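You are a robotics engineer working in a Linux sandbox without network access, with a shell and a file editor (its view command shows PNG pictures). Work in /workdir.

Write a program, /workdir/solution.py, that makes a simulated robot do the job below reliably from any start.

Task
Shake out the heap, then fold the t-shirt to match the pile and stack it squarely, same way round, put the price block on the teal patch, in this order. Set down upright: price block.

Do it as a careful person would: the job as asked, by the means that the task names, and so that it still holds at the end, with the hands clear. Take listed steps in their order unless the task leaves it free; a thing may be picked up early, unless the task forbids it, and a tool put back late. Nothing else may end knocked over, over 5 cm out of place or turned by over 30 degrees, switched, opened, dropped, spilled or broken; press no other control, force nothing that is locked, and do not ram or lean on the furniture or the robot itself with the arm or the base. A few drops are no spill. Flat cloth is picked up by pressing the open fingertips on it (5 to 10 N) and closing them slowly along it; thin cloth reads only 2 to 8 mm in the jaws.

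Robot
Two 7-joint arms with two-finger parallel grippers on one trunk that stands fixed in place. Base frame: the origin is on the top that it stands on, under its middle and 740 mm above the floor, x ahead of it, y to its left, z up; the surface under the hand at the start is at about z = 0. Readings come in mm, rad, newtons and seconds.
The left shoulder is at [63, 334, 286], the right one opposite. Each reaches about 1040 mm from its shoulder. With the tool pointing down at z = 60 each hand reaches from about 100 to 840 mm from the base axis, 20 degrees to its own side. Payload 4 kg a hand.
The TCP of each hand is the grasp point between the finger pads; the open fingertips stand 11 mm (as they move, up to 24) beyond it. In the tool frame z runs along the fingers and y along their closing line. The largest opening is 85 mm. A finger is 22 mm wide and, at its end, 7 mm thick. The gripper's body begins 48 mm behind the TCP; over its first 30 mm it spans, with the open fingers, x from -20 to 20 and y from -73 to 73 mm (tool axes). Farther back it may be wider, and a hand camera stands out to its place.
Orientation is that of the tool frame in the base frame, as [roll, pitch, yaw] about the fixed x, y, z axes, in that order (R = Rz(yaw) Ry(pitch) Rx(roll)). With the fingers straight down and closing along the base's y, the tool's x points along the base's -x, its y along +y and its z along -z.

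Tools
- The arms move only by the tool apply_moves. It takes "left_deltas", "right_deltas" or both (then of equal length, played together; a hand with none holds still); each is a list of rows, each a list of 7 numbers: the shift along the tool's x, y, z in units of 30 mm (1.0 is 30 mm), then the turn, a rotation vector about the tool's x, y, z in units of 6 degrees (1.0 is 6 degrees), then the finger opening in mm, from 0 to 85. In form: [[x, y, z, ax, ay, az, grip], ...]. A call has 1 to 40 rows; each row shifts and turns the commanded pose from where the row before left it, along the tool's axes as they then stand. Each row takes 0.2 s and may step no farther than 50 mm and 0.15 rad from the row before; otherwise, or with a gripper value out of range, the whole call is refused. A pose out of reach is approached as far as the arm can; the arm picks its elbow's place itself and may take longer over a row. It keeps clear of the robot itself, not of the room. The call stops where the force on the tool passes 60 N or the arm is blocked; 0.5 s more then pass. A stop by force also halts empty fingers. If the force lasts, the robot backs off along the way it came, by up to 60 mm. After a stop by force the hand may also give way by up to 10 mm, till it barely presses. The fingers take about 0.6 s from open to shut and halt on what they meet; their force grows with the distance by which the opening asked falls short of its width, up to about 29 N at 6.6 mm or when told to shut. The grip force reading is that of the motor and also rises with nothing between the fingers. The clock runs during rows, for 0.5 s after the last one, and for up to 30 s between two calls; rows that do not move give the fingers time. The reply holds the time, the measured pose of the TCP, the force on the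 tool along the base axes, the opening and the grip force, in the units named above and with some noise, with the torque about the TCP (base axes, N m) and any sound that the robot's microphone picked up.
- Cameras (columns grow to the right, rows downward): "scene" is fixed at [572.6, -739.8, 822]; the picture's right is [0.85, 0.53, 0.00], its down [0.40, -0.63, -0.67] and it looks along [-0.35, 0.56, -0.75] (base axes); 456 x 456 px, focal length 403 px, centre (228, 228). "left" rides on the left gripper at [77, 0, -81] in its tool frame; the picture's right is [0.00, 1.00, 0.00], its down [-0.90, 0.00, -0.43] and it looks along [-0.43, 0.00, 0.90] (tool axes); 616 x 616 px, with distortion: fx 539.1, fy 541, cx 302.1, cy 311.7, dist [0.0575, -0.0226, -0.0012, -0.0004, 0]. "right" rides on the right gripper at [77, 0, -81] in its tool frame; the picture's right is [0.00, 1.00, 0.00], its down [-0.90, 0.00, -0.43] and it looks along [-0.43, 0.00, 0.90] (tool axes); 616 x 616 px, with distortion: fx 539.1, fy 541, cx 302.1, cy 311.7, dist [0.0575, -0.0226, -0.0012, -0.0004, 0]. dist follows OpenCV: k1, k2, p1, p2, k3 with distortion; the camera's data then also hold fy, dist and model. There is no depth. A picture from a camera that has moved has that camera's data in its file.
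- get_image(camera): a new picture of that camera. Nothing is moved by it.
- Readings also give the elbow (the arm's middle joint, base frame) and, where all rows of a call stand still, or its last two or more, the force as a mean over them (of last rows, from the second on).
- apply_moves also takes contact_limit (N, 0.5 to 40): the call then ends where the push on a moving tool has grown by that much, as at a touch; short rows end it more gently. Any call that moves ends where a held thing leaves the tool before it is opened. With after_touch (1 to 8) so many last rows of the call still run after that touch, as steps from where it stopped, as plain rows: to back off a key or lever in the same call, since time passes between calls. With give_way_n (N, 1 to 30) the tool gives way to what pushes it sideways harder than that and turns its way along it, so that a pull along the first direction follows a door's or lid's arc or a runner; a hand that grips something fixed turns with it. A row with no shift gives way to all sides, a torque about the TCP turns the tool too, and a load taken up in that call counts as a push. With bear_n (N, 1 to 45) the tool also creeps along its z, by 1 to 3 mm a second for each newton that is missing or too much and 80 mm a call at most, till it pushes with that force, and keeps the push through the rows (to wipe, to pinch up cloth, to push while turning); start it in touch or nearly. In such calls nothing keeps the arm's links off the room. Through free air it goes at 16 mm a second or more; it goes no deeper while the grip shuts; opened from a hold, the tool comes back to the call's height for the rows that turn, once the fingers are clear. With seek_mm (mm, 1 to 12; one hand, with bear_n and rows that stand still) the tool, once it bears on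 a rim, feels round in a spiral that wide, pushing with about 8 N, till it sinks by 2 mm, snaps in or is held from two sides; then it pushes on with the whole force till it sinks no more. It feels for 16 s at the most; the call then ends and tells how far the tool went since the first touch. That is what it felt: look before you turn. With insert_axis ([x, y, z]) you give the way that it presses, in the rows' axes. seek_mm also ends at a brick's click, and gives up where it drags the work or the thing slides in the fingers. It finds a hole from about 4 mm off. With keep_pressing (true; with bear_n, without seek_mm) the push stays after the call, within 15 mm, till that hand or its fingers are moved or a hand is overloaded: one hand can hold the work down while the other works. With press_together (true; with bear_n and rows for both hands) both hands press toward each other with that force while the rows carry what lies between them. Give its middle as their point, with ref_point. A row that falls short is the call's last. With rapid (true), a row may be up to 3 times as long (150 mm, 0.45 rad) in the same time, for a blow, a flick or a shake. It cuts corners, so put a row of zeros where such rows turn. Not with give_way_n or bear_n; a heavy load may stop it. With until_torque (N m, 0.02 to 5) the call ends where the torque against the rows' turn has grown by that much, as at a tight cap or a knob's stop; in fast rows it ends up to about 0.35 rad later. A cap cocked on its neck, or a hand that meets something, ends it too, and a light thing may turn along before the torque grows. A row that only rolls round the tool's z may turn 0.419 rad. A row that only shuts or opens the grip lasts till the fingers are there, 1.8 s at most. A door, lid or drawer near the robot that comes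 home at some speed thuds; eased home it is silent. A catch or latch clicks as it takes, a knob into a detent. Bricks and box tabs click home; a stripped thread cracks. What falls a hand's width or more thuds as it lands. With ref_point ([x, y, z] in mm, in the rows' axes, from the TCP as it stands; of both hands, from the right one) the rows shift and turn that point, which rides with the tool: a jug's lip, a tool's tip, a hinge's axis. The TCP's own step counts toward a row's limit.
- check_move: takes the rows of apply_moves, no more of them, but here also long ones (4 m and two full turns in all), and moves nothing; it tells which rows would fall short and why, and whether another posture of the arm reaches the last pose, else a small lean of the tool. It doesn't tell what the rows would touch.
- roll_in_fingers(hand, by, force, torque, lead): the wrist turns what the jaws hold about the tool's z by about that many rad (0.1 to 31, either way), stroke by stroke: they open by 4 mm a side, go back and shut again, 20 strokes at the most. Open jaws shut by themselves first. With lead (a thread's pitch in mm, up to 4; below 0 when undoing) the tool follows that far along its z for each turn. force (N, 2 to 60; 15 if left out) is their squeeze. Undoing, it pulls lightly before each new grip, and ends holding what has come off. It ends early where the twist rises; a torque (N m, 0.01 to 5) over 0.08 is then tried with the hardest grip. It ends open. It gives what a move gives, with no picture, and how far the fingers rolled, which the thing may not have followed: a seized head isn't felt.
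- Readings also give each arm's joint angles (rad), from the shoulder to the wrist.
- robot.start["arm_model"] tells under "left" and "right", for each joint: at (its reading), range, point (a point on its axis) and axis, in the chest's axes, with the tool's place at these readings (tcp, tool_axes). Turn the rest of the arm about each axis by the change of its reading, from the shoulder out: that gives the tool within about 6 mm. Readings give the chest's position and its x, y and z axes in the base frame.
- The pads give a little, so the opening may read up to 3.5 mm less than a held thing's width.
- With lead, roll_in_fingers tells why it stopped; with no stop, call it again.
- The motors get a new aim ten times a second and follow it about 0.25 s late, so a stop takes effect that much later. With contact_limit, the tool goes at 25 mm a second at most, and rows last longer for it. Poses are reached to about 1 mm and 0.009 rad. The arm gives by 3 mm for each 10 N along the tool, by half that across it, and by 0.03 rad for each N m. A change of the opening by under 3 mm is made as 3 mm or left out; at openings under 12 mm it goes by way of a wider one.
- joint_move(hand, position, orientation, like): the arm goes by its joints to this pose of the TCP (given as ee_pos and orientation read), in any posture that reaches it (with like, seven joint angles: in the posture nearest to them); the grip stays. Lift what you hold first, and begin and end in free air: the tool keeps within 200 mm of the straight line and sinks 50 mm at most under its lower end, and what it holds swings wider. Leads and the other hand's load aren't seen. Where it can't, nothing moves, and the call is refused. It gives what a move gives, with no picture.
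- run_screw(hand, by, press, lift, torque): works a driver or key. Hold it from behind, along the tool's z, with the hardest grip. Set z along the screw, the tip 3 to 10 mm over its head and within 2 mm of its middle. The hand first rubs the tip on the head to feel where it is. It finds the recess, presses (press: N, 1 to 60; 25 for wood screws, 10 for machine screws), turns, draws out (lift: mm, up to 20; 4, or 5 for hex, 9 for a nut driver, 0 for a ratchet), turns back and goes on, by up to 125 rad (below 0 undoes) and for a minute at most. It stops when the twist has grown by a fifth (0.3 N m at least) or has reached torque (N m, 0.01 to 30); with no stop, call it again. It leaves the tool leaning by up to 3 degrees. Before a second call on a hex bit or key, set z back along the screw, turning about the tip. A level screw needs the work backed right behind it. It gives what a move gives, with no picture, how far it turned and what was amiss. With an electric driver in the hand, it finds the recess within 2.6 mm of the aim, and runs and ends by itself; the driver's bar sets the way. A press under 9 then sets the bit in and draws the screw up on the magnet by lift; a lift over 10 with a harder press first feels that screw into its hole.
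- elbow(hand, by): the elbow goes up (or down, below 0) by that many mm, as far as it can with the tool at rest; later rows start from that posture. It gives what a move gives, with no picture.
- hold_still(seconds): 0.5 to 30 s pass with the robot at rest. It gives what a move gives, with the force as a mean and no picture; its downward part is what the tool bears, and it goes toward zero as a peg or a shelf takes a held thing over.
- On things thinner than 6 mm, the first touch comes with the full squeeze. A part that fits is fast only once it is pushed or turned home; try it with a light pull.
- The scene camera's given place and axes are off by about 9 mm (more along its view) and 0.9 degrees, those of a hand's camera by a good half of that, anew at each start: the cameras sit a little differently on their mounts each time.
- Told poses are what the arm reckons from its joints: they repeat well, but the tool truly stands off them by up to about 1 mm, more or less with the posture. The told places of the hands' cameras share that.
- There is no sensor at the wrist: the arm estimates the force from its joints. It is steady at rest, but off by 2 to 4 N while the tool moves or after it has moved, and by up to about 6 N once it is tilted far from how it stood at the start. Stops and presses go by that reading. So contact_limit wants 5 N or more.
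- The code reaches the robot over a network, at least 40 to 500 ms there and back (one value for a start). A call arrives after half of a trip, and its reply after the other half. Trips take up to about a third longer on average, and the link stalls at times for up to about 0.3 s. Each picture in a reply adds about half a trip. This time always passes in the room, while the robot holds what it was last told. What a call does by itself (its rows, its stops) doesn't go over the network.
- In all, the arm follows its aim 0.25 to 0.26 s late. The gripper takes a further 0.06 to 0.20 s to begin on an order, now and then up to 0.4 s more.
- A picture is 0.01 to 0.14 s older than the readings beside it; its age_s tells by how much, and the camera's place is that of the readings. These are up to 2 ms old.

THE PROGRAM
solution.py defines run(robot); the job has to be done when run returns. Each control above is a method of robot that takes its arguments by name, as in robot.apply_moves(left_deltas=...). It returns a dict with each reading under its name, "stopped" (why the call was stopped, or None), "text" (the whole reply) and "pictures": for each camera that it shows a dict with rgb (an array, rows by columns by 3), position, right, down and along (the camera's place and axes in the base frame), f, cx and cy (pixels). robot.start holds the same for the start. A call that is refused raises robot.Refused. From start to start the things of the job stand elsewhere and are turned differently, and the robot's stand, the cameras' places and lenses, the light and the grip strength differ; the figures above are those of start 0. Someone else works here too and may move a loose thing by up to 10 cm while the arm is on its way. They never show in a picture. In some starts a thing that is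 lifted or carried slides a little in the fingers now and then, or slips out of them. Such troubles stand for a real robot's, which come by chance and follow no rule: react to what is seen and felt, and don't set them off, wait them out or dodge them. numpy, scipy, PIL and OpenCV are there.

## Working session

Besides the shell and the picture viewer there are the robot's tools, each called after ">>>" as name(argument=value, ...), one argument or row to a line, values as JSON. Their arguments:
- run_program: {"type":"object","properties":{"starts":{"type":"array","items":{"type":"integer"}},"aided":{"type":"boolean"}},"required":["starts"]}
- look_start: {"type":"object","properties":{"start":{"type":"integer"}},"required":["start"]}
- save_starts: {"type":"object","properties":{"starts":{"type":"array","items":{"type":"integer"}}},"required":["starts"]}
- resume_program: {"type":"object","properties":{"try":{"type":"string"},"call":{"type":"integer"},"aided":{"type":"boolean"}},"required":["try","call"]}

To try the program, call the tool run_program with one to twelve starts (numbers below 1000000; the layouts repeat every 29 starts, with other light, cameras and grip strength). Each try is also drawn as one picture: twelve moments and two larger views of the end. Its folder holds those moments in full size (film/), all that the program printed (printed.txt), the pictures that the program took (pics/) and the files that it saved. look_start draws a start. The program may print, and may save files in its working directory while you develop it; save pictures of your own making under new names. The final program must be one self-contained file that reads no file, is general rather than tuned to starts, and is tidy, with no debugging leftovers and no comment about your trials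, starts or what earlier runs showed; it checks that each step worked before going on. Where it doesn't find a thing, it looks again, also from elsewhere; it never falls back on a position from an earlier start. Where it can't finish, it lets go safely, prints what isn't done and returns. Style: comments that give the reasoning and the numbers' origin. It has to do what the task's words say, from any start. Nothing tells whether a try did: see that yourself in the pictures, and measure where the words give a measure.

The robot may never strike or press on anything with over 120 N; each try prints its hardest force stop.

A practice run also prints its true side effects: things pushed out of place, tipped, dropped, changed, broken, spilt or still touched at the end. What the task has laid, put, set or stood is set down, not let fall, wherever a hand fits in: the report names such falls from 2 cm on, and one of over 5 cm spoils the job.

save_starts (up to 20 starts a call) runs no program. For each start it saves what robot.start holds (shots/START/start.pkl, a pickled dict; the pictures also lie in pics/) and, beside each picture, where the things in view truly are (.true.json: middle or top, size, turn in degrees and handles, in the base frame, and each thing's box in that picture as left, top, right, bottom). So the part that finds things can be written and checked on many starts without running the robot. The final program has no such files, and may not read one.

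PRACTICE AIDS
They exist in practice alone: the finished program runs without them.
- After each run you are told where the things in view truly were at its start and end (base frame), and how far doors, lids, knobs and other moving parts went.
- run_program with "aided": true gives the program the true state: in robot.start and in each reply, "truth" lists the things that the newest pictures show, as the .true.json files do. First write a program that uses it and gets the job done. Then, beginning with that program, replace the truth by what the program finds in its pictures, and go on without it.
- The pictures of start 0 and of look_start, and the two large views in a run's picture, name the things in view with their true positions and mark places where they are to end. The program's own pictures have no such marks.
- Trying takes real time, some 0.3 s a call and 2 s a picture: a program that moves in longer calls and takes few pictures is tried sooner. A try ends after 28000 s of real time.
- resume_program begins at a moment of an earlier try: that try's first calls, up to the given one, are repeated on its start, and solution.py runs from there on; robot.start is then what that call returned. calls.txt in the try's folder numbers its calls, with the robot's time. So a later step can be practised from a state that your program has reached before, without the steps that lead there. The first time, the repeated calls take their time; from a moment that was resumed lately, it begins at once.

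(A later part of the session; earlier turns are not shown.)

```bash
mkdir -p /workdir/dev; cd /workdir/dev; cat > lib0.py <<'EOF'
import time, pickle
import numpy as np, cv2
from scipy.spatial.transform import Rotation as Rot, Slerp

HANDS=("left","right")
def unit(v):
    v=np.asarray(v,float); return v/max(np.linalg.norm(v),1e-9)
def Rz(a): return Rot.from_rotvec([0,0,a]).as_matrix()
DOWN=np.diag([-1.,1.,-1.])
def down(yaw=0.,tilt=0.,roll=0.):
    """yaw 0: camera toward the robot. tilt>0: fingers lean away from the camera side"""
    return Rz(np.radians(yaw))@DOWN@Rot.from_rotvec([0,-np.radians(tilt),0]).as_matrix()@Rot.from_rotvec([np.radians(roll),0,0]).as_matrix()

class Bot:
    def __init__(s,robot):
        s.r=robot; s.last=robot.start; s.n=0
        s.grip={h:float(np.clip(round(robot.start[h+"_gripper_width"]),0,85)) for h in HANDS}
        s.t0=time.time()
    def pose(s,h):
        return np.array(s.last[h+"_ee_pos"],float), Rot.from_euler("xyz",s.last[h+"_orientation"]).as_matrix()
    def note(s,rep,what=""):
        s.last={**s.last,**rep}
        print(f"[{time.time()-s.t0:6.1f}s real, t={rep.get('time')}] {what} stop={rep.get('stopped')} pics={list(rep.get('pictures',{}))}",
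              *[f"{h[0].upper()} p={rep.get(h+'_ee_pos')} f={rep.get(h+'_force')} w={rep.get(h+'_gripper_width')}" for h in HANDS])
        if 'truth' in rep:
            for t in rep['truth'] if isinstance(rep['truth'],list) else rep['truth'].get('things',[]):
                if 'own_corners' in t: print('     ',{k:v for k,v in t.items() if k!='box'})
        return rep
    def rows(s,h,poses,grips):
        p,R=s.pose(h); out=[]
        for (q,Q),g in zip(poses,grips):
            out.append([*(R.T@(q-p)/30),*(Rot.from_matrix(R.T@Q).as_rotvec()/np.radians(6)),float(g)])
            p,R=q,Q
        return [[float(x) for x in r] for r in out]
    def play(s,paths,grips=None,what="",**kw):
        args={}
        for h,P in paths.items():
            g=(grips or {}).get(h,s.grip[h]); g=np.broadcast_to(g,len(P))
            args[h+"_deltas"]=s.rows(h,P,g); s.grip[h]=float(g[-1])
        return s.note(s.r.apply_moves(**args,**kw),what)
    def path(s,goals,step=45.,turn=0.14,n=None):
        """goals: hand -> list of (p,R) way points (same count)"""
        out={h:[] for h in goals}; cur={h:s.pose(h) for h in goals}
        for k in range(len(next(iter(goals.values())))):
            m=1; tgt={}
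            for h in goals:
                q,Q=goals[h][k]; q=cur[h][0] if q is None else np.array(q,float); Q=cur[h][1] if Q is None else Q
                tgt[h]=q,Q
                m=max(m,int(np.ceil(np.linalg.norm(q-cur[h][0])/step)),int(np.ceil(Rot.from_matrix(cur[h][1].T@Q).magnitude()/turn)))
            if n: m=max(m,n)
            for h in goals:
                (p,R),(q,Q)=cur[h],tgt[h]; w=Rot.from_matrix(R.T@Q).as_rotvec()
                out[h]+=[(p+(q-p)*i/m,R@Rot.from_rotvec(w*i/m).as_matrix()) for i in range(1,m+1)]
                cur[h]=tgt[h]
        return out
    def go(s,step=45.,turn=0.14,n=None,grips=None,what="",opts={},**goals):
        goals={h:(g if isinstance(g,list) else [g]) for h,g in goals.items()}
        P=s.path(goals,step,turn,n); N=len(next(iter(P.values())))
        for i in range(0,N,40):
            rep=s.play({h:v[i:i+40] for h,v in P.items()},grips,what,**opts)
            if rep['stopped']: break
        return rep
    def look(s,cam):
        rep=s.r.get_image(camera=cam); s.note(rep,"look "+cam)
        p=rep['pictures'][cam]; s.n+=1
        pickle.dump((p,{k:v for k,v in rep.items() if k!='pictures'}),open(f"look{s.n:03d}_{cam}.pkl","wb"))
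        return p
EOF
cat > e1.py <<'EOF'
def run(robot):
    b=Bot(robot)
    print(robot.start.get('truth'))
    rep=b.go(left=([300,120,400],down(0,-25)),right=([230,-550,400],down(0,-25)))
    print(rep['text']); print(rep.keys())
    b.look('left'); b.look('right')
    b.go(left=([300,-100,560],down(0,-25)),right=([280,-540,110],down(0)))
    b.look('left')
    b.go(right=([280,-540,40],down(0)),grips={'right':60},step=20)
    b.go(right=([280,-540,5],down(0)),step=10,opts=dict(contact_limit=8))
    print(b.last['text'])
    b.play({'right':[b.pose('right')]},{'right':0})
    print(b.last['text'])
    b.go(right=([350,-400,600],down(0)),left=([350,200,400],down(-90,25)))
    print(b.last['text'])
    b.look('left'); b.look('scene')
EOF
cat lib0.py e1.py > ../solution.py
```

```text
(no output)
```

>>> run_program(
  starts=[0],
  aided=true,
)

```text
start 0: the program ran to its end; ended at 19 s after 11 calls; force stops 0; side effects: stencilled tee is still touched; picture: runs/004_start0/film.png
truly, at the start (base frame, mm): rumpled yellow t-shirt middle [259.0, -551.0, 28.0], its own corners (two of the hem, then the upper outer ends) [[324.0, -559.0, 2.0], [283.0, -477.0, 2.0], [249.0, -455.0, 1.0], [315.0, -626.0, 1.0]], the middle of its top edge [158.0, -545.0, 2.0], 20% lying open; price block middle [568.0, 192.0, 17.0], turned 85.0 degrees; teal patch top [497.0, 63.0, 6.0], turned 91.0 degrees; folded yellow t-shirt middle [344.0, 122.0, 37.0], turned 92.0 degrees; shirt board middle [373.0, 120.0, 3.0], turned 91.0 degrees; folded yellow t-shirt middle [336.0, 119.0, 16.0], turned 91.0 degrees
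truly, at the end (base frame, mm): rumpled yellow t-shirt middle [329.0, -412.0, 462.0], its own corners (two of the hem, then the upper outer ends) [[345.0, -421.0, 408.0], [340.0, -382.0, 457.0], [313.0, -348.0, 381.0], [374.0, -428.0, 336.0]], the middle of its top edge [275.0, -391.0, 366.0], 12% lying open; price block middle [568.0, 192.0, 17.0], turned 85.0 degrees; teal patch top [497.0, 63.0, 6.0], turned 91.0 degrees; folded yellow t-shirt middle [344.0, 122.0, 37.0], turned 92.0 degrees; folded yellow t-shirt middle [336.0, 119.0, 16.0], turned 91.0 degrees; shirt board middle [373.0, 120.0, 3.0], turned 91.0 degrees
0, 0.0002], [0.0, 1.0, -0.0004], [-0.0002, 0.0004, 1.0]]
[ 113.9s real, t=17.9]  stop=None pics=[] L p=[346.6, 187.8, 403.7] f=[0.5, 0.6, -0.3] w=85.1 R p=[344.7, -412.1, 542.0] f=[-0.6, -1.9, -0.5] w=14.1
      {'name': 'rumpled yellow t-shirt', 'centre': [329.0, -413.0, 462.0], 'corners': [[427.0, -399.0, 410.0], [303.0, -339.0, 383.0], [254.0, -433.0, 435.0], [345.0, -487.0, 468.0]], 'top_z': 550.0, 'own_corners': [[346.0, -423.0, 408.0], [340.0, -383.0, 457.0], [312.0, -351.0, 379.0], [373.0, -431.0, 336.0]], 'lies_open': 0.12, 'neck': [274.0, -395.0, 365.0]}
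time: 17.9
left_ee_pos: [346.6, 187.8, 403.7]
left_orientation: [-3.089, 0.384, 1.705]
left_force: [0.5, 0.6, -0.3]
left_wrist_torque: [0.01, 0.05, -0.07]
left_gripper_width: 85.1
left_finger_force: 0.1
left_joint angles: [-0.639, 1.037, -2.395, 1.665, 0.782, 1.805, 3.058]
left_elbow: [338.8, 558.0, 503.9]
right_ee_pos: [344.7, -412.1, 542.0]
right_orientation: [-3.141, -0.002, -3.138]
right_force: [-0.6, -1.9, -0.5]
right_wrist_torque: [0.16, -0.02, -0.18]
right_gripper_width: 14.1
right_finger_force: 24.1
right_joint angles: [0.115, 0.033, 0.431, 1.059, -0.014, 2.053, -2.831]
right_elbow: [76.9, -334.1, 705.8]
right hand out of reach, approached as far as the arm can: row 12 (row 12: joint 6 at its end (1 is at the shoulder); short by 8.0 mm and 0.0 rad)
left joints allow a turn about the tool's z of: [0.175, -6.283]
right joints allow a turn about the tool's z of: [0.175, -5.76]
chest position: [-0.0, 0.1, 285.9]
chest axes: [[1.0, 0.0, 0.0], [0.0, 1.0, 0.0], [0.0, 0.0, 1.0]]
[ 120.6s real, t=None] look left stop=None pics=['left'] L p=None f=None w=None R p=None f=None w=None
      {'name': 'rumpled yellow t-shirt', 'centre': [329.0, -412.0, 462.0], 'corners': [[426.0, -397.0, 410.0], [304.0, -336.0, 385.0], [254.0, -431.0, 435.0], [345.0, -486.0, 467.0]], 'top_z': 550.0, 'own_corners': [[345.0, -421.0, 408.0], [340.0, -382.0, 457.0], [312.0, -349.0, 380.0], [372.0, -425.0, 336.0]], 'lies_open': 0.12, 'neck': [274.0, -392.0, 366.0]}
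[ 126.5s real, t=None] look scene stop=None pics=['scene'] L p=None f=None w=None R p=None f=None w=None
      {'name': 'rumpled yellow t-shirt', 'centre': [329.0, -412.0, 462.0], 'corners': [[427.0, -399.0, 411.0], [305.0, -335.0, 385.0], [254.0, -431.0, 434.0], [345.0, -486.0, 467.0]], 'top_z': 550.0, 'own_corners': [[345.0, -421.0, 408.0], [340.0, -382.0, 457.0], [313.0, -348.0, 380.0], [374.0, -427.0, 336.0]], 'lies_open': 0.12, 'neck': [275.0, -391.0, 366.0]}
```

```bash
cd /workdir; ls -R runs/004_start0; cat runs/004_start0/calls.txt; cut -c1-260 runs/004_start0/printed.txt | grep -v "^      {" | head -90
```

```text
runs/004_start0:
calls.txt
film
film.png
look001_left.pkl
look002_right.pkl
look003_left.pkl
look004_left.pkl
look005_scene.pkl
pics
printed.txt
solution.py

runs/004_start0/film:
00_0s.png
01_0s.png
02_6s.png
03_6s.png
04_12s.png
05_12s.png
06_18s.png
07_18s.png
08_19s.png
09_19s.png
10_19s.png
11_19s.png

runs/004_start0/pics:
000_left.json
000_left.png
000_right.json
000_right.png
000_scene.json
000_scene.png
002_left.json
002_left.png
003_right.json
003_right.png
006_left.json
006_left.png
013_left.json
013_left.png
014_scene.json
014_scene.png
1 2.2 s apply_moves
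2 2.6 s get_image
3 3.4 s get_image
4 6.0 s apply_moves
5 6.5 s get_image
6 10.0 s apply_moves
7 11.8 s apply_moves
8 14.2 s apply_moves
9 17.9 s apply_moves
10 18.3 s get_image
11 18.9 s get_image
[{'name': 'rumpled yellow t-shirt', 'centre': [259.0, -551.0, 28.0], 'corners': [[361.0, -614.0, 13.0], [259.0, -439.0, 11.0], [137.0, -520.0, 7.0], [270.0, -650.0, 38.0]], 'top_z': 73.0, 'own_corners': [[324.0, -559.0, 2.0], [283.0, -477.0, 2.0], [249.0, -455
[   2.8s real, t=2.2]  stop=None pics=[] L p=[299.2, 119.9, 399.7] f=[1.4, -1.5, 1.2] w=85.1 R p=[229.6, -549.5, 400.4] f=[1.4, 0.1, 0.8] w=85.1
time: 2.2
left_ee_pos: [299.2, 119.9, 399.7]
left_orientation: [3.141, -0.428, -3.14]
left_force: [1.4, -1.5, 1.2]
left_wrist_torque: [0.31, 0.17, -0.12]
left_gripper_width: 85.1
left_finger_force: 0.1
left_joint angles: [0.3, 0.281, -0.3, 1.335, -0.166, 1.89, 2.51]
left_elbow: [171.0, 301.0, 690.9]
right_ee_pos: [229.6, -549.5, 400.4]
right_orientation: [3.138, -0.431, 3.14]
right_force: [1.4, 0.1, 0.8]
right_wrist_torque: [0.16, 0.05, -0.14]
right_gripper_width: 85.1
right_finger_force: 0.0
right_joint angles: [-0.147, 0.141, 0.588, 1.515, 0.211, 1.829, -2.381]
right_elbow: [120.9, -346.0, 702.1]
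left joints allow a turn about the tool's z of: [0.524, -5.934]
right joints allow a turn about the tool's z of: [0.698, -5.585]
chest position: [-0.0, 0.1, 285.9]
chest axes: [[1.0, 0.0, 0.0], [0.0, 1.0, 0.0], [0.0, 0.0, 1.0]]
dict_keys(['stopped', 'text', 'time', 'left_ee_pos', 'left_orientation', 'left_force', 'left_wrist_torque', 'left_gripper_width', 'left_finger_force', 'left_joint angles', 'left_elbow', 'right_ee_pos', 'right_orientation', 'right_force', 'right_wrist_torque', 
[   4.8s real, t=None] look left stop=None pics=['left'] L p=None f=None w=None R p=None f=None w=None
[   7.2s real, t=None] look right stop=None pics=['right'] L p=None f=None w=None R p=None f=None w=None
[  10.2s real, t=6.0]  stop=None pics=[] L p=[300.6, 45.1, 454.7] f=[1.6, 0.0, 0.6] w=85.1 R p=[250.7, -546.0, 275.7] f=[-1.3, -0.7, 2.1] w=85.1
[  12.4s real, t=None] look left stop=None pics=['left'] L p=None f=None w=None R p=None f=None w=None
[  21.6s real, t=10.0]  stop=None pics=[] L p=[300.5, 45.1, 454.8] f=[1.5, 0.1, 0.3] w=85.1 R p=[280.7, -540.8, 40.6] f=[-0.3, -1.0, 4.1] w=60.5
[  37.4s real, t=11.8]  stop=stopped in row 3 (right hand): the force on the tool changed by as much as was asked; the commanded pose now lies on the row's line, as far along as the tool got pics=[] L p=[300.5, 45.1, 454.8] f=[1.3, 0.0, 0.5] w=85.1 R p=[281.1,
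time: 11.8
left_ee_pos: [300.5, 45.1, 454.8]
left_orientation: [3.141, -0.438, 3.138]
left_force: [1.3, 0.0, 0.5]
left_wrist_torque: [0.02, 0.24, -0.08]
left_gripper_width: 85.1
left_finger_force: 0.0
left_joint angles: [0.241, 0.494, -0.829, 0.969, -0.021, 2.054, 2.087]
left_elbow: [251.0, 291.1, 659.0]
right_ee_pos: [281.1, -541.0, 32.6]
right_orientation: [3.141, 0.007, 3.14]
right_force: [0.1, -0.9, 6.7]
right_wrist_torque: [0.18, 0.03, -0.09]
right_gripper_width: 59.5
right_finger_force: 1.5
right_joint angles: [-0.583, 0.553, 0.251, 2.328, -0.478, 0.302, -1.885]
right_elbow: [243.1, -457.1, 643.2]
right joints allow a turn about the tool's z of: [1.92, -6.283]
chest position: [-0.0, 0.1, 285.9]
chest axes: [[1.0, 0.0, 0.0001], [0.0, 1.0, -0.0001], [-0.0001, 0.0001, 1.0]]
stopped in row 3 (right hand): the force on the tool changed by as much as was asked; the commanded pose now lies on the row's line, as far along as the tool got
[  71.9s real, t=14.2]  stop=None pics=[] L p=[300.5, 45.2, 454.7] f=[1.5, 0.0, 0.5] w=85.1 R p=[281.0, -540.3, 37.4] f=[-1.4, 2.4, 21.3] w=17.3
time: 14.2
left_ee_pos: [300.5, 45.2, 454.7]
left_orientation: [3.141, -0.438, 3.138]
left_force: [1.5, 0.0, 0.5]
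left_mean force: [1.51, 0.04, 0.51]
left_wrist_torque: [0.02, 0.27, -0.08]
left_gripper_width: 85.1
left_finger_force: 0.1
left_joint angles: [0.241, 0.494, -0.829, 0.969, -0.021, 2.054, 2.087]
left_elbow: [251.0, 291.1, 659.0]
right_ee_pos: [281.0, -540.3, 37.4]
right_orientation: [3.141, 0.009, 3.138]
right_force: [-1.4, 2.4, 21.3]
right_mean force: [-0.5, 0.94, 14.12]
right_wrist_torque: [0.37, 0.06, -0.13]
right_gripper_width: 17.3
right_finger_force: 26.3
right_joint angles: [-0.569, 0.539, 0.269, 2.327, -0.473, 0.319, -1.892]
right_elbow: [240.0, -452.1, 646.0]
right joints allow a turn about the tool's z of: [1.92, -6.283]
chest position: [-0.0, 0.2, 285.9]
chest axes: [[1.0, 0.0, 0.0002], [0.0, 1.0, -0.0004], [-0.0002, 0.0004, 1.0]]
[ 113.9s real, t=17.9]  stop=None pics=[] L p=[346.6, 187.8, 403.7] f=[0.5, 0.6, -0.3] w=85.1 R p=[344.7, -412.1, 542.0] f=[-0.6, -1.9, -0.5] w=14.1
time: 17.9
left_ee_pos: [346.6, 187.8, 403.7]
left_orientation: [-3.089, 0.384, 1.705]
left_force: [0.5, 0.6, -0.3]
left_wrist_torque: [0.01, 0.05, -0.07]
left_gripper_width: 85.1
left_finger_force: 0.1
left_joint angles: [-0.639, 1.037, -2.395, 1.665, 0.782, 1.805, 3.058]
left_elbow: [338.8, 558.0, 503.9]
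right_ee_pos: [344.7, -412.1, 542.0]
right_orientation: [-3.141, -0.002, -3.138]
right_force: [-0.6, -1.9, -0.5]
right_wrist_torque: [0.16, -0.02, -0.18]
right_gripper_width: 14.1
right_finger_force: 24.1
```

View /workdir/runs/004_start0/film.png

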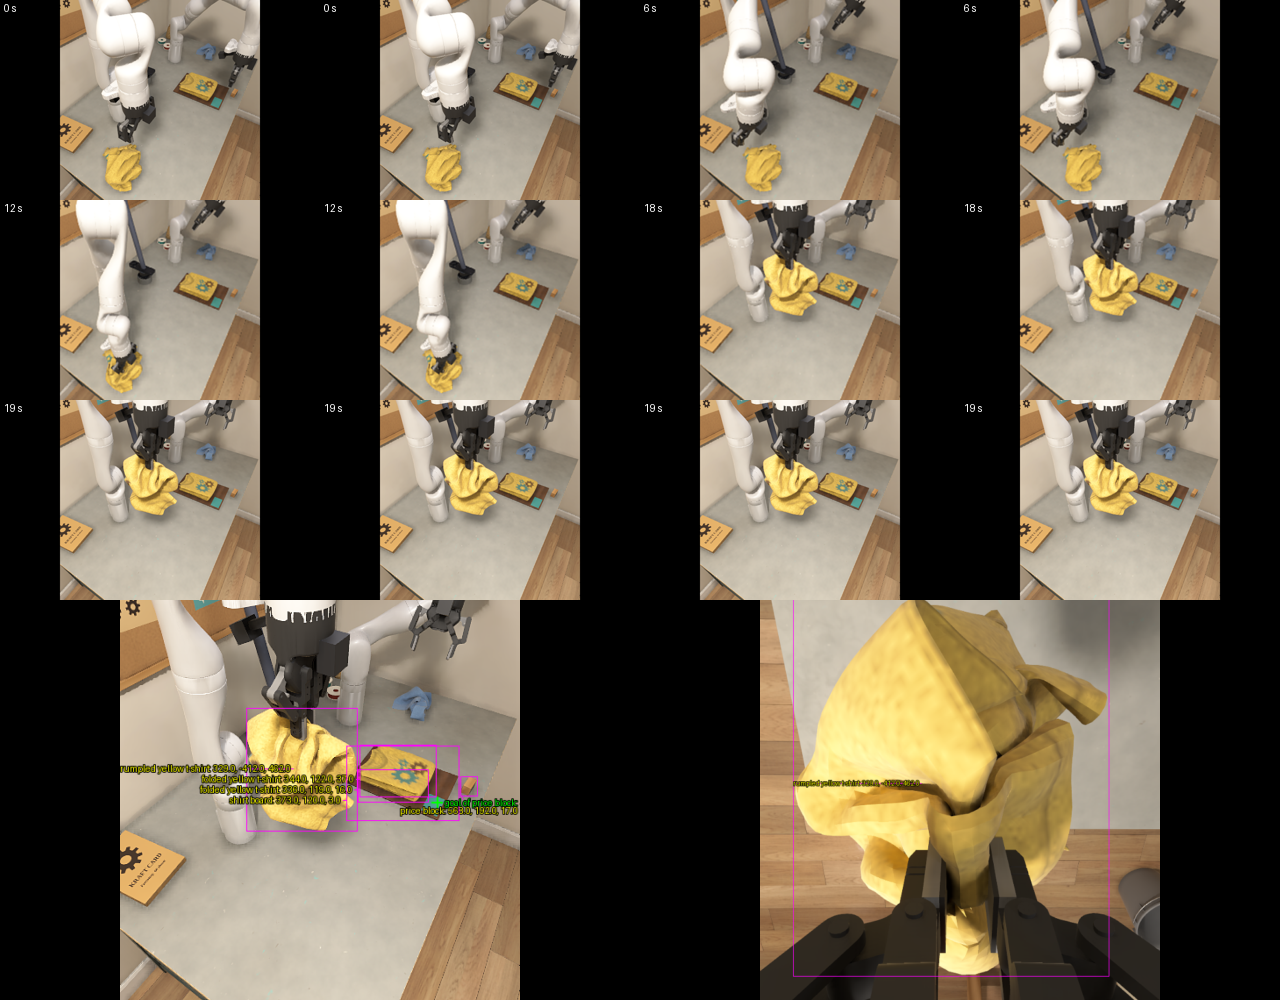

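View /workdir/runs/003_start10/pics/000_scene.png

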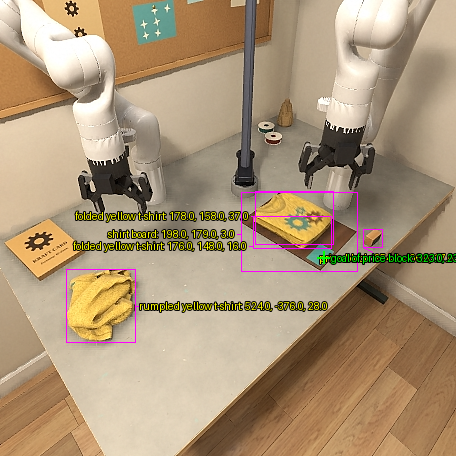

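```bash
cd /workdir; cat > dev/mont.py <<'EOF'
import sys,cv2,numpy as np,os
def mont(files,out,cols=3,size=600):
    ims=[]
    for f in files:
        im=cv2.imread(f); s=size/max(im.shape[:2]); im=cv2.resize(im,None,fx=s,fy=s,interpolation=cv2.INTER_AREA if s<1 else cv2.INTER_CUBIC)
        cv2.putText(im,'/'.join(f.split('/')[1:2]+[os.path.basename(f)[:-4]]),(4,14),0,0.45,(0,0,255),1,cv2.LINE_AA); ims.append(im)
    H=max(i.shape[0] for i in ims); W=max(i.shape[1] for i in ims); cols=min(cols,len(ims))
    M=np.zeros((H*((len(ims)+cols-1)//cols),W*cols,3),np.uint8)
    for k,i in enumerate(ims): M[H*(k//cols):H*(k//cols)+i.shape[0],W*(k%cols):W*(k%cols)+i.shape[1]]=i
    cv2.imwrite(out,M)
if __name__=='__main__': mont(sys.argv[3:],'/workdir/tmp/m.png',int(sys.argv[1]),int(sys.argv[2]))
EOF
python3 dev/mont.py 2 616 runs/004_start0/pics/00{2_left,3_right,6_left}.png runs/004_start0/pics/013_left.png
```

```text
(no output)
```

View /workdir/tmp/m.png

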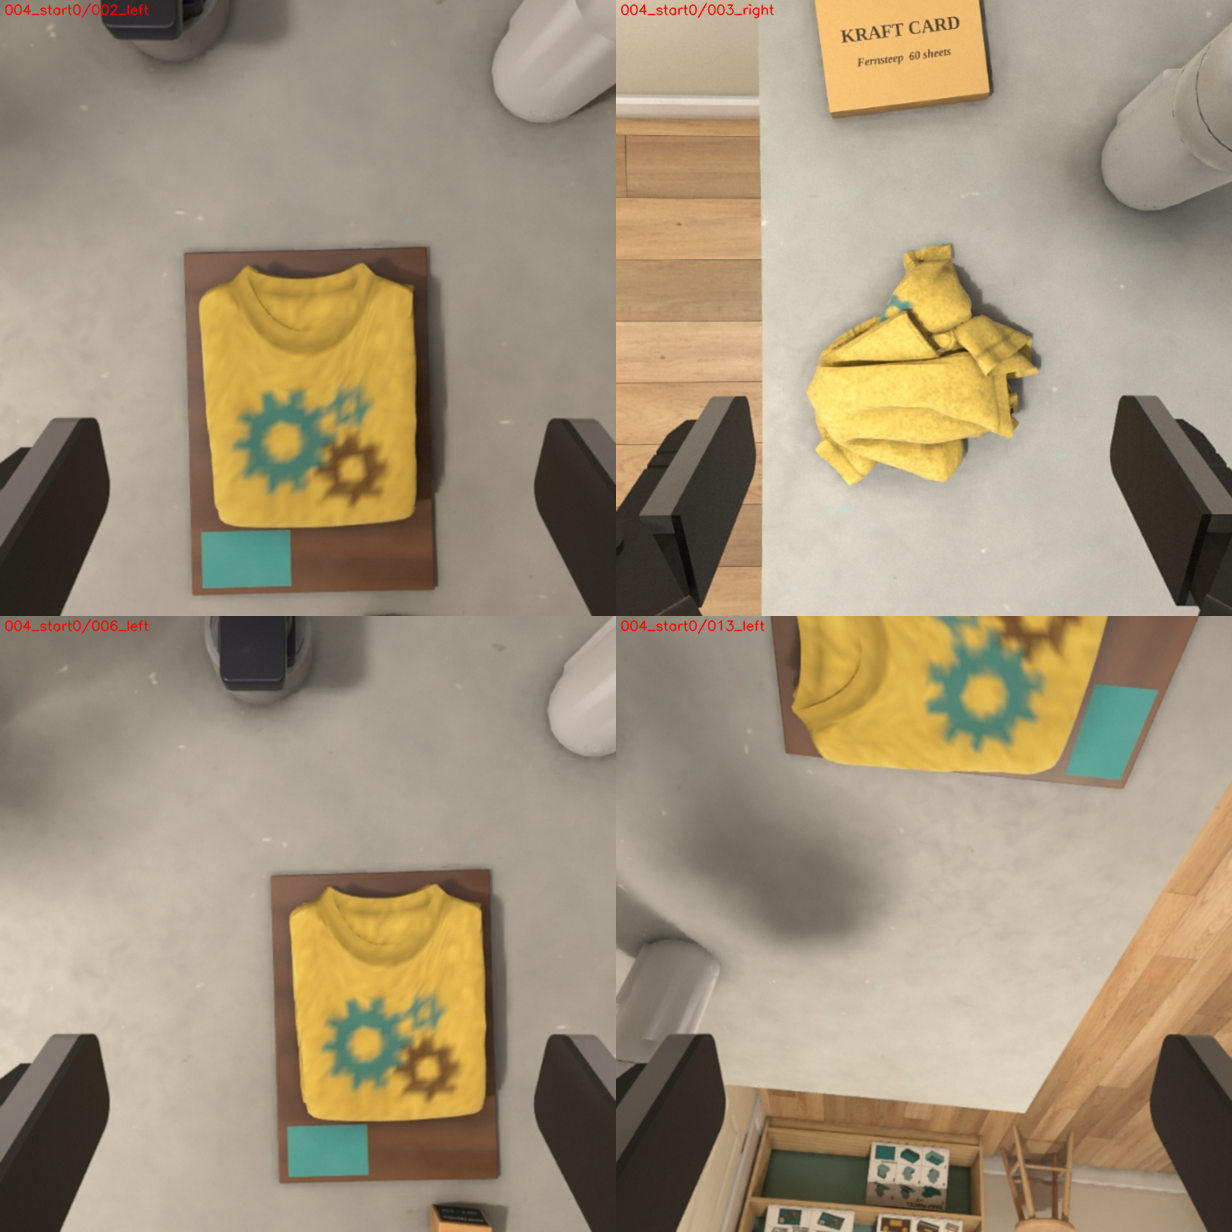

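```bash
cd /workdir; cat > dev/vis0.py <<'EOF'
import numpy as np, cv2
def project(pic,P):
    P=np.asarray(P,float)-pic['position']
    z=P@pic['along']; zz=np.maximum(z,1e-3); x=P@pic['right']/zz; y=P@pic['down']/zz
    if 'dist' in pic:
        k1,k2,p1,p2,_=pic['dist']; r2=np.minimum(x*x+y*y,1.2); d=1+k1*r2+k2*r2*r2
        x,y=x*d+2*p1*x*y+p2*(r2+2*x*x),y*d+p1*(r2+2*y*y)+2*p2*x*y
    return np.stack([pic['cx']+pic['f']*x,pic['cy']+pic.get('fy',pic['f'])*y],-1)
def ortho(pic,x0,x1,y0,y1,s,z=0):
    X,Y=np.meshgrid(np.arange(x0,x1,s),np.arange(y0,y1,s),indexing='ij')
    uv=project(pic,np.stack([X,Y,np.full_like(X,z,dtype=float)],-1)).astype(np.float32)
    return cv2.remap(pic['rgb'],uv[...,0],uv[...,1],cv2.INTER_LINEAR)
EOF
python3 - <<'EOF'
import sys; sys.path.insert(0,'dev')
from vis0 import *
import pickle
ims=[]
for i in range(30):
    s=pickle.load(open(f'shots/{i}/start.pkl','rb'))
    im=ortho(s['pictures']['scene'],-200,800,-1050,550,4.4).copy()
    for y in range(-1000,550,200): cv2.line(im,(int((y+1050)/4.4),0),(int((y+1050)/4.4),300),(255,0,0) if y==0 else (0,0,255),1)
    for x in range(0,800,200): cv2.line(im,(0,int((x+200)/4.4)),(400,int((x+200)/4.4)),(255,0,0) if x==0 else (0,0,255),1)
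    cv2.putText(im,str(i),(3,20),0,0.7,(255,0,0),2); ims.append(im)
M=np.vstack([np.hstack(ims[r*5:r*5+5]) for r in range(6)])
cv2.imwrite('tmp/m.png',M[...,::-1])
EOF
```

```text
(no output)
```

View /workdir/tmp/m.png

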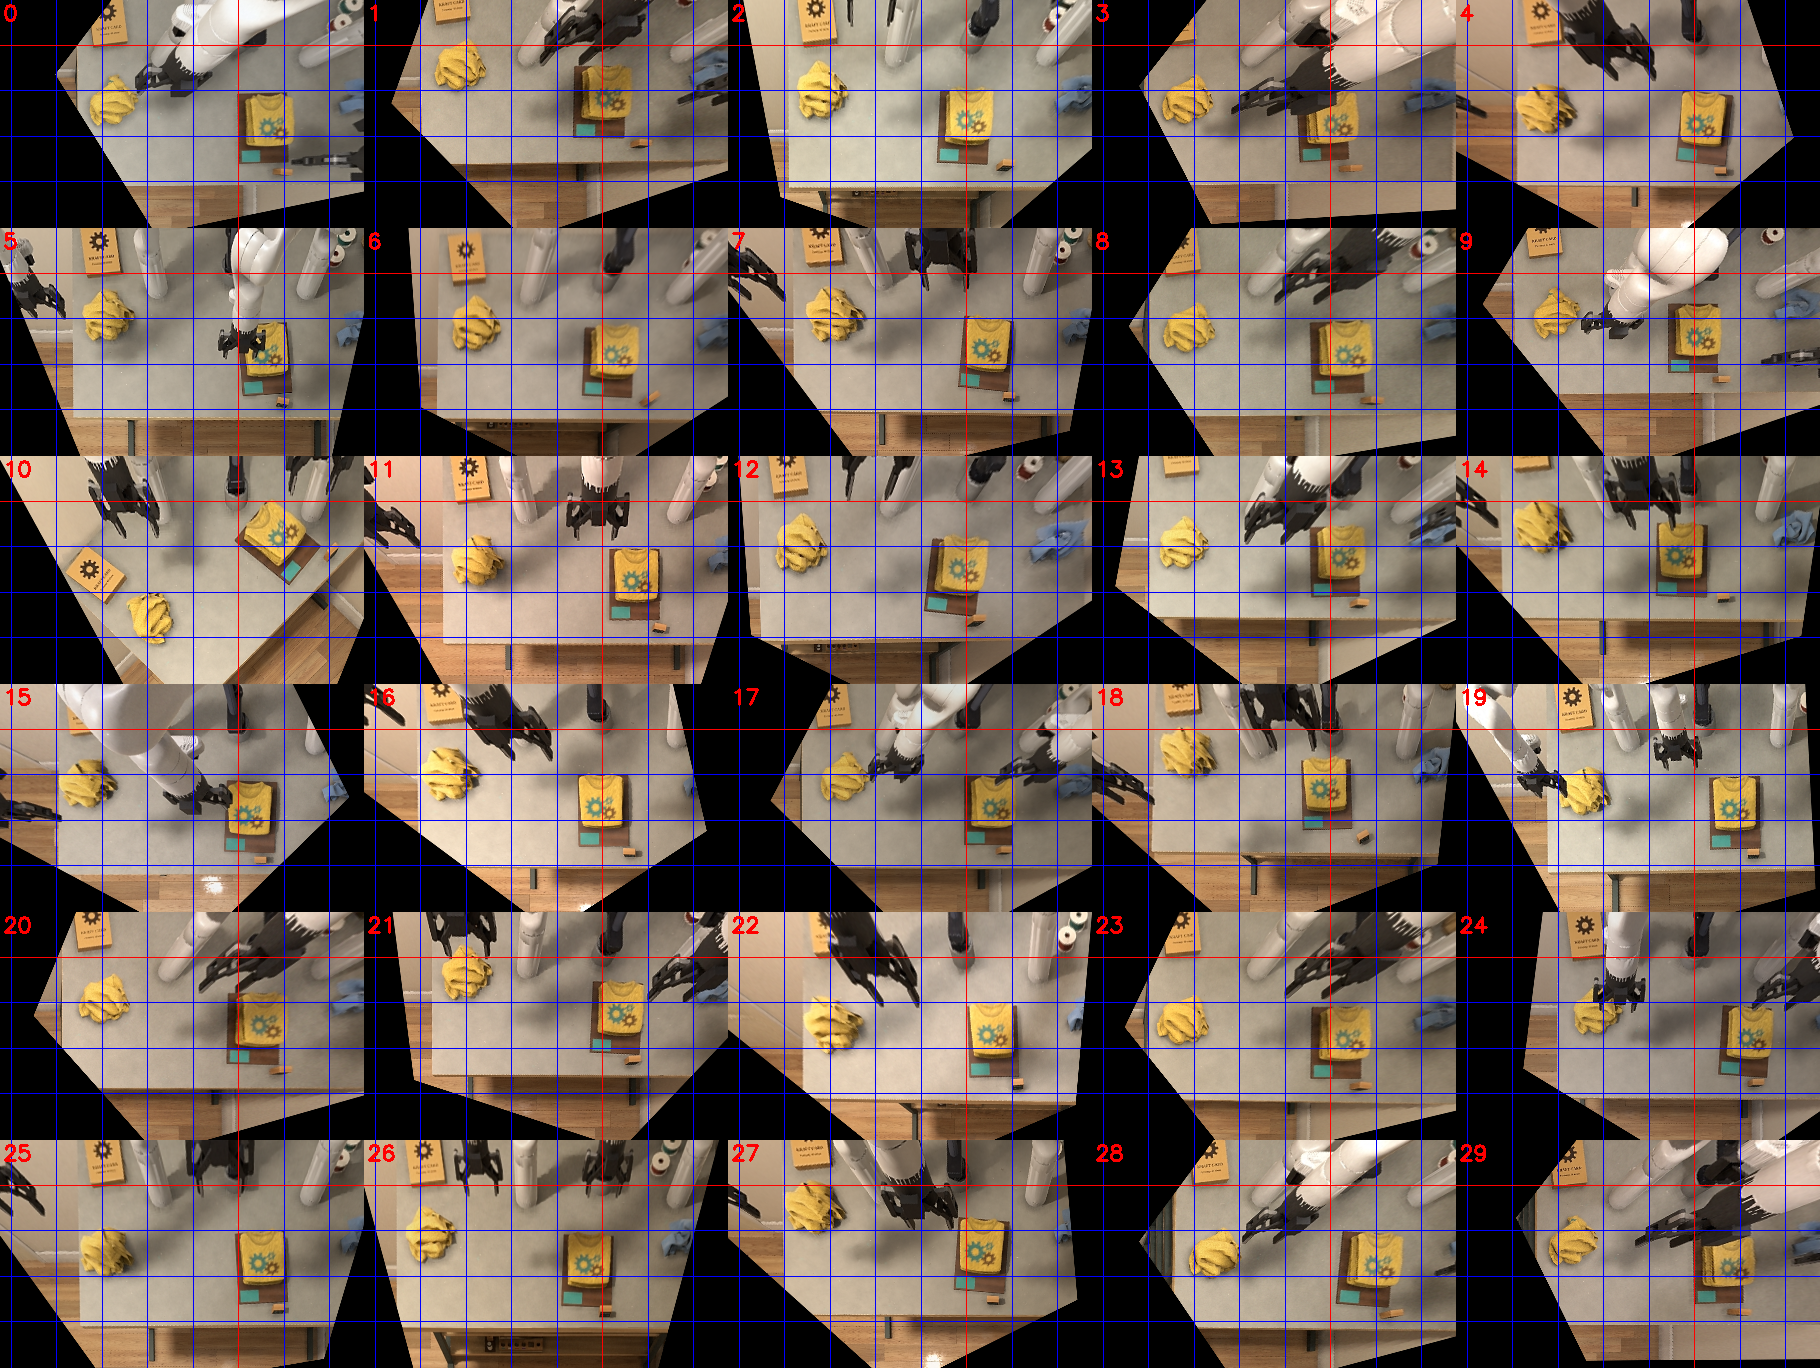

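```bash
cd /workdir/dev; python3 - <<'EOF'
s=open('lib0.py').read()
s=s.replace('''        print(f"[{time.time()-s.t0:6.1f}s real, t={rep.get('time')}] {what} stop={rep.get('stopped')} pics={list(rep.get('pictures',{}))}",
              *[f"{h[0].upper()} p={rep.get(h+'_ee_pos')} f={rep.get(h+'_force')} w={rep.get(h+'_gripper_width')}" for h in HANDS])
''','''        I=lambda v:[int(round(x)) for x in v]
        s.calls=getattr(s,'calls',0)+1
        print(f"#{s.calls} [{time.time()-s.t0:4.0f}s t={rep.get('time')}] {what} {(rep.get('stopped') or '')[:90]}",
              *([f"{h[0].upper()}{I(rep[h+'_ee_pos'])} f{I(rep[h+'_force'])} w={rep.get(h+'_gripper_width')}" for h in HANDS] if 'time' in rep else []),
              *[l for l in rep.get('text','').split('\\n') if ':' not in l[:26] and 'allow a turn' not in l and not l.startswith('stopped')])
''')
s=s.replace('''print('     ',{k:v for k,v in t.items() if k!='box'})''','''
                    s.truth=t
                    if 'time' not in rep: print('     ',[I(c) for c in t['own_corners']],'neck',I(t['neck']),'open',t['lies_open'],'top',t['top_z'])''')
s+='''
SH={"left":np.array([60.,330,286]),"right":np.array([60.,-330,286])}
def lean(az,tilt,spin=0.):
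    """fingers lean by tilt toward azimuth az; spin 0: camera below/behind, 180: camera on top"""
    return down(az,tilt)@Rz(-np.radians(spin))
def truth0(robot):
    return [t for t in robot.start['truth'] if 'own_corners' in t][0]
def pinch(b,h,xy,R,w=40,force=7,z=26):
    p=np.array([xy[0],xy[1],z],float)
    b.go(**{h:[(p+[0,0,70],R),(p+[0,0,6],R)]},grips={h:w},what='approach')
    P=b.pose(h)
    b.play({h:[P]*8},{h:[w,w,w,w*.75,w*.5,w*.25,0,0]},what='pinch',bear_n=force)
'''
open('lib0.py','w').write(s)
EOF
cat > e2.py <<'EOF'
def run(robot):
    b=Bot(robot)
    t=truth0(robot); c=np.array(t['own_corners']); v=int(round(robot.start['pictures']['scene']['f']))
    k={403:3,386:3,327:2,326:2}.get(v,3)
    print(v,k,c)
    d=unit((c[k]-t['centre'])[:2])
    az=np.degrees(np.arctan2(d[1],d[0]))
    yaw=(az+180)%360 if k==3 else az%360
    print('yaw',yaw)
    b.go(right=([c[k][0],c[k][1],200],down(yaw)),left=([400,250,400],lean(-45,45,180)),turn=0.149)
    pinch(b,'right',c[k][:2]+d*3,down(yaw),w=45)
    b.look('right')
    b.go(right=[([c[k][0],c[k][1],300],down(yaw)),([450,-330,800],lean(0,70,180))],what='lift')
    b.go(left=([420,150,450],lean(-85,100,180)),what='view')
    b.look('left'); b.look('scene')
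    p,R=b.pose('right')
    P=[(p+[0,0,dz],R) for dz in [-140,-140,0,0]*3]
    b.play({'right':P},what='shake',rapid=True)
    b.look('left'); b.look('scene')
EOF
cat lib0.py e2.py > ../solution.py
```

```text
(no output)
```

>>> run_program(
  starts=[0,29,2,4],
  aided=true,
)

```text
start 0: the program ran to its end; ended at 28 s after 11 calls; force stops 0; side effects: stencilled tee is still touched; picture: runs/005_start0/film.png
truly, at the start (base frame, mm): rumpled yellow t-shirt middle [259.0, -551.0, 28.0], its own corners (two of the hem, then the upper outer ends) [[324.0, -559.0, 2.0], [283.0, -477.0, 2.0], [249.0, -455.0, 1.0], [315.0, -626.0, 1.0]], the middle of its top edge [158.0, -545.0, 2.0], 20% lying open; price block middle [568.0, 192.0, 17.0], turned 85.0 degrees; teal patch top [497.0, 63.0, 6.0], turned 91.0 degrees; folded yellow t-shirt middle [344.0, 122.0, 37.0], turned 92.0 degrees; shirt board middle [373.0, 120.0, 3.0], turned 91.0 degrees; folded yellow t-shirt middle [336.0, 119.0, 16.0], turned 91.0 degrees
truly, at the end (base frame, mm): rumpled yellow t-shirt middle [479.0, -332.0, 666.0], its own corners (two of the hem, then the upper outer ends) [[431.0, -292.0, 573.0], [446.0, -347.0, 557.0], [547.0, -354.0, 509.0], [491.0, -319.0, 790.0]], the middle of its top edge [487.0, -305.0, 549.0], 13% lying open; price block middle [568.0, 192.0, 17.0], turned 85.0 degrees; teal patch top [497.0, 63.0, 6.0], turned 91.0 degrees; folded yellow t-shirt middle [344.0, 122.0, 37.0], turned 92.0 degrees; folded yellow t-shirt middle [336.0, 119.0, 16.0], turned 91.0 degrees
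403 3 [[ 324. -559.    2.]
 [ 283. -477.    2.]
 [ 249. -455.    1.]
 [ 315. -626.    1.]]
yaw 126.74747095286392
#1 [   5s t=4.2]   L[399, 250, 400] f[0, 1, -2] w=85.1 R[315, -626, 200] f[1, -1, 3] w=85.1
#2 [  13s t=6.2] approach  L[399, 250, 400] f[0, 1, -2] w=85.1 R[317, -629, 32] f[0, 0, 2] w=45.1
#3 [  67s t=10.3] pinch  L[399, 250, 400] f[0, 0, -2] w=85.1 R[318, -630, 29] f[-1, 0, 7] w=3.8
#4 [  75s t=None] look right  taken
      [[324, -561, 2], [286, -479, 4], [248, -455, 2], [318, -625, 0]] neck [158, -545, 2] open 0.19 top 71.0
#5 [ 132s t=16.3] lift  L[399, 250, 400] f[0, 1, -2] w=85.1 R[450, -332, 799] f[2, -3, -1] w=3.5
#6 [ 152s t=19.0] view  L[421, 151, 451] f[0, 0, -3] w=85.1 R[450, -332, 799] f[2, -2, -1] w=3.5
#7 [ 158s t=None] look left  taken
      [[436, -289, 574], [443, -348, 557], [543, -361, 509], [491, -320, 790]] neck [488, -308, 549] open 0.13 top 813.0
#8 [ 163s t=None] look scene  taken
      [[436, -289, 574], [444, -348, 557], [549, -356, 510], [491, -320, 790]] neck [488, -307, 549] open 0.13 top 813.0
#9 [ 210s t=26.2] shake  L[421, 150, 450] f[1, 0, -3] w=85.1 R[450, -332, 798] f[2, -2, -1] w=3.2
#10 [ 216s t=None] look left  taken
      [[431, -292, 573], [446, -347, 557], [546, -353, 509], [491, -319, 790]] neck [487, -305, 549] open 0.12 top 813.0
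#11 [ 223s t=None] look scene  taken
      [[431, -292, 573], [446, -347, 557], [547, -354, 509], [491, -319, 790]] neck [487, -305, 549] open 0.13 top 813.0

start 29: the program ran to its end; ended at 24 s after 11 calls; force stops 0; side effects: stencilled tee is still touched; picture: runs/005_start29/film.png
truly, at the start (base frame, mm): rumpled yellow t-shirt middle [259.0, -551.0, 28.0], its own corners (two of the hem, then the upper outer ends) [[324.0, -559.0, 2.0], [283.0, -477.0, 2.0], [249.0, -455.0, 1.0], [315.0, -626.0, 1.0]], the middle of its top edge [158.0, -545.0, 2.0], 20% lying open; price block middle [568.0, 192.0, 17.0], turned 85.0 degrees; teal patch top [497.0, 63.0, 6.0], turned 91.0 degrees; folded yellow t-shirt middle [344.0, 122.0, 37.0], turned 92.0 degrees; folded yellow t-shirt middle [336.0, 119.0, 16.0], turned 91.0 degrees; shirt board middle [373.0, 120.0, 3.0], turned 91.0 degrees
truly, at the end (base frame, mm): rumpled yellow t-shirt middle [468.0, -338.0, 671.0], its own corners (two of the hem, then the upper outer ends) [[424.0, -291.0, 580.0], [448.0, -345.0, 560.0], [513.0, -384.0, 513.0], [483.0, -328.0, 787.0]], the middle of its top edge [506.0, -311.0, 555.0], 13% lying open; price block middle [568.0, 192.0, 17.0], turned 85.0 degrees; teal patch top [497.0, 63.0, 6.0], turned 91.0 degrees; folded yellow t-shirt middle [344.0, 122.0, 37.0], turned 92.0 degrees; folded yellow t-shirt middle [336.0, 119.0, 16.0], turned 91.0 degrees; shirt board middle [373.0, 120.0, 3.0], turned 91.0 degrees
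386 3 [[ 324. -559.    2.]
 [ 283. -477.    2.]
 [ 249. -455.    1.]
 [ 315. -626.    1.]]
yaw 126.74747095286392
#1 [   5s t=4.1]   L[400, 250, 401] f[0, 1, -2] w=85.1 R[315, -626, 200] f[0, 0, -2] w=85.1
#2 [  12s t=5.8] approach  L[400, 250, 401] f[0, 1, -2] w=85.1 R[316, -628, 32] f[-1, 0, 0] w=45.1
#3 [  53s t=8.9] pinch  L[400, 250, 401] f[0, 1, -2] w=85.1 R[316, -630, 28] f[-1, -1, 6] w=6.3
#4 [  59s t=None] look right  taken
      [[324, -564, 2], [290, -480, 5], [249, -455, 2], [317, -626, 0]] neck [158, -545, 2] open 0.19 top 70.0
#5 [ 116s t=14.2] lift  L[400, 250, 401] f[0, 1, -2] w=85.1 R[451, -331, 798] f[0, 3, -3] w=4.8
#6 [ 141s t=16.8] view  L[420, 150, 449] f[1, 2, 0] w=85.1 R[450, -331, 798] f[0, 2, -2] w=4.8
#7 [ 146s t=None] look left  taken
      [[428, -289, 581], [449, -344, 561], [519, -382, 514], [483, -329, 788]] neck [508, -312, 556] open 0.13 top 813.0
#8 [ 150s t=None] look scene  taken
      [[428, -288, 581], [448, -342, 561], [515, -383, 513], [483, -329, 788]] neck [508, -312, 555] open 0.13 top 813.0
#9 [ 196s t=23.1] shake  L[420, 150, 450] f[2, 1, 0] w=85.1 R[450, -331, 798] f[0, 1, -2] w=4.8
#10 [ 200s t=None] look left  taken
      [[423, -289, 580], [449, -343, 560], [516, -383, 513], [483, -328, 787]] neck [506, -307, 555] open 0.13 top 813.0
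#11 [ 204s t=None] look scene  taken
      [[427, -291, 580], [449, -344, 560], [514, -382, 513], [483, -328, 787]] neck [508, -311, 555] open 0.13 top 813.0

start 2: the program ran to its end; ended at 29 s after 11 calls; force stops 0; side effects: stencilled tee is still touched; picture: runs/005_start2/film.png
truly, at the start (base frame, mm): rumpled yellow t-shirt middle [233.0, -649.0, 28.0], its own corners (two of the hem, then the upper outer ends) [[298.0, -661.0, 2.0], [261.0, -577.0, 2.0], [228.0, -553.0, 1.0], [285.0, -727.0, 1.0]], the middle of its top edge [132.0, -639.0, 2.0], 20% lying open; price block middle [545.0, 137.0, 17.0], turned 86.0 degrees; teal patch top [490.0, -97.0, 6.0], turned 87.0 degrees; folded yellow t-shirt middle [342.0, -28.0, 37.0], turned 88.0 degrees; folded yellow t-shirt middle [335.0, -27.0, 16.0], turned 87.0 degrees; shirt board middle [370.0, -31.0, 3.0], turned 87.0 degrees
truly, at the end (base frame, mm): rumpled yellow t-shirt middle [486.0, -340.0, 570.0], its own corners (two of the hem, then the upper outer ends) [[491.0, -313.0, 347.0], [486.0, -265.0, 516.0], [470.0, -327.0, 801.0], [464.0, -384.0, 366.0]], the middle of its top edge [453.0, -294.0, 588.0], 9% lying open; price block middle [545.0, 137.0, 17.0], turned 86.0 degrees; teal patch top [490.0, -97.0, 6.0], turned 87.0 degrees
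327 2 [[ 298. -661.    2.]
 [ 261. -577.    2.]
 [ 228. -553.    1.]
 [ 285. -727.    1.]]
yaw 92.9814612199822
#1 [   5s t=4.1]   L[399, 250, 400] f[1, -1, 0] w=85.1 R[228, -553, 200] f[0, 0, 0] w=85.1
#2 [  11s t=5.8] approach  L[399, 250, 400] f[0, -1, 0] w=85.1 R[228, -550, 32] f[0, 1, 0] w=45.2
#3 [ 105s t=14.4] pinch  L[399, 250, 400] f[0, -1, 0] w=85.1 R[227, -550, 26] f[-3, 0, 7] w=4.0
#4 [ 109s t=None] look right  taken
      [[298, -661, 2], [262, -576, 2], [228, -557, 8], [285, -727, 1]] neck [132, -638, 2] open 0.2 top 73.0
#5 [ 155s t=19.7] lift  L[399, 250, 400] f[0, -1, 0] w=85.1 R[449, -327, 798] f[0, 1, -1] w=3.6
#6 [ 171s t=22.2] view  L[421, 150, 451] f[0, 0, -1] w=85.1 R[448, -328, 798] f[1, 0, -1] w=3.6
#7 [ 175s t=None] look left  taken
      [[486, -320, 348], [483, -269, 516], [470, -327, 800], [460, -390, 368]] neck [449, -297, 588] open 0.1 top 816.0
#8 [ 177s t=None] look scene  taken
      [[487, -320, 348], [483, -269, 516], [470, -327, 800], [459, -390, 368]] neck [450, -297, 588] open 0.1 top 816.0
#9 [ 220s t=28.3] shake  L[421, 150, 451] f[0, 1, -1] w=85.1 R[448, -327, 797] f[1, -2, 0] w=3.6
#10 [ 223s t=None] look left  taken
      [[490, -312, 347], [488, -267, 516], [470, -327, 801], [466, -384, 366]] neck [453, -294, 588] open 0.09 top 816.0
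#11 [ 226s t=None] look scene  taken
      [[490, -312, 347], [486, -264, 517], [470, -327, 801], [464, -383, 366]] neck [453, -294, 588] open 0.09 top 816.0

start 4: the program ran to its end; ended at 23 s after 11 calls; force stops 0; side effects: stencilled tee is still touched; picture: runs/005_start4/film.png
truly, at the start (base frame, mm): rumpled yellow t-shirt middle [305.0, -647.0, 28.0], its own corners (two of the hem, then the upper outer ends) [[366.0, -672.0, 2.0], [347.0, -582.0, 2.0], [320.0, -552.0, 1.0], [340.0, -734.0, 1.0]], the middle of its top edge [209.0, -616.0, 2.0], 20% lying open; price block middle [568.0, 110.0, 17.0], turned 90.0 degrees; teal patch top [489.0, -40.0, 6.0], turned 84.0 degrees; folded yellow t-shirt middle [344.0, 36.0, 37.0], turned 85.0 degrees; folded yellow t-shirt middle [338.0, 40.0, 16.0], turned 84.0 degrees; shirt board middle [373.0, 32.0, 3.0], turned 84.0 degrees
truly, at the end (base frame, mm): rumpled yellow t-shirt middle [475.0, -335.0, 669.0], its own corners (two of the hem, then the upper outer ends) [[428.0, -289.0, 577.0], [455.0, -343.0, 560.0], [538.0, -357.0, 511.0], [491.0, -329.0, 788.0]], the middle of its top edge [491.0, -306.0, 555.0], 12% lying open; price block middle [568.0, 110.0, 17.0], turned 90.0 degrees; teal patch top [489.0, -40.0, 6.0], turned 84.0 degrees; folded yellow t-shirt middle [344.0, 36.0, 37.0], turned 85.0 degrees
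406 3 [[ 366. -672.    2.]
 [ 347. -582.    2.]
 [ 320. -552.    1.]
 [ 340. -734.    1.]]
yaw 111.91486632719173
#1 [   5s t=4.0]   L[400, 250, 400] f[1, -1, -1] w=85.2 R[340, -734, 200] f[0, -2, 1] w=85.2
#2 [  12s t=5.7] approach  L[400, 250, 400] f[1, -1, -1] w=85.2 R[342, -737, 32] f[1, -1, 2] w=45.2
#3 [  61s t=9.3] pinch  L[400, 250, 400] f[1, -1, -1] w=85.2 R[342, -739, 29] f[1, -1, 7] w=4.0
#4 [  65s t=None] look right  taken
      [[365, -675, 2], [350, -585, 5], [318, -552, 2], [343, -735, 1]] neck [209, -617, 2] open 0.19 top 71.0
#5 [ 126s t=14.6] lift  L[400, 250, 400] f[1, -1, -1] w=85.2 R[450, -332, 799] f[-1, -2, 0] w=3.2
#6 [ 146s t=17.0] view  L[420, 150, 450] f[2, 0, -1] w=85.2 R[449, -332, 799] f[-1, -2, 0] w=3.2
#7 [ 150s t=None] look left  taken
      [[434, -289, 578], [458, -347, 560], [545, -357, 513], [490, -329, 788]] neck [490, -311, 555] open 0.12 top 814.0
#8 [ 152s t=None] look scene  taken
      [[434, -288, 578], [458, -346, 560], [544, -358, 513], [490, -329, 788]] neck [491, -310, 555] open 0.12 top 814.0
#9 [ 197s t=23.0] shake  L[420, 150, 450] f[2, -1, -1] w=85.2 R[449, -332, 799] f[2, -1, 0] w=3.2
#10 [ 200s t=None] look left  taken
      [[429, -287, 578], [454, -345, 560], [542, -362, 513], [490, -329, 788]] neck [491, -308, 555] open 0.12 top 814.0
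#11 [ 203s t=None] look scene  taken
      [[428, -290, 577], [455, -342, 560], [538, -356, 512], [490, -329, 788]] neck [491, -306, 556] open 0.12 top 814.0
```

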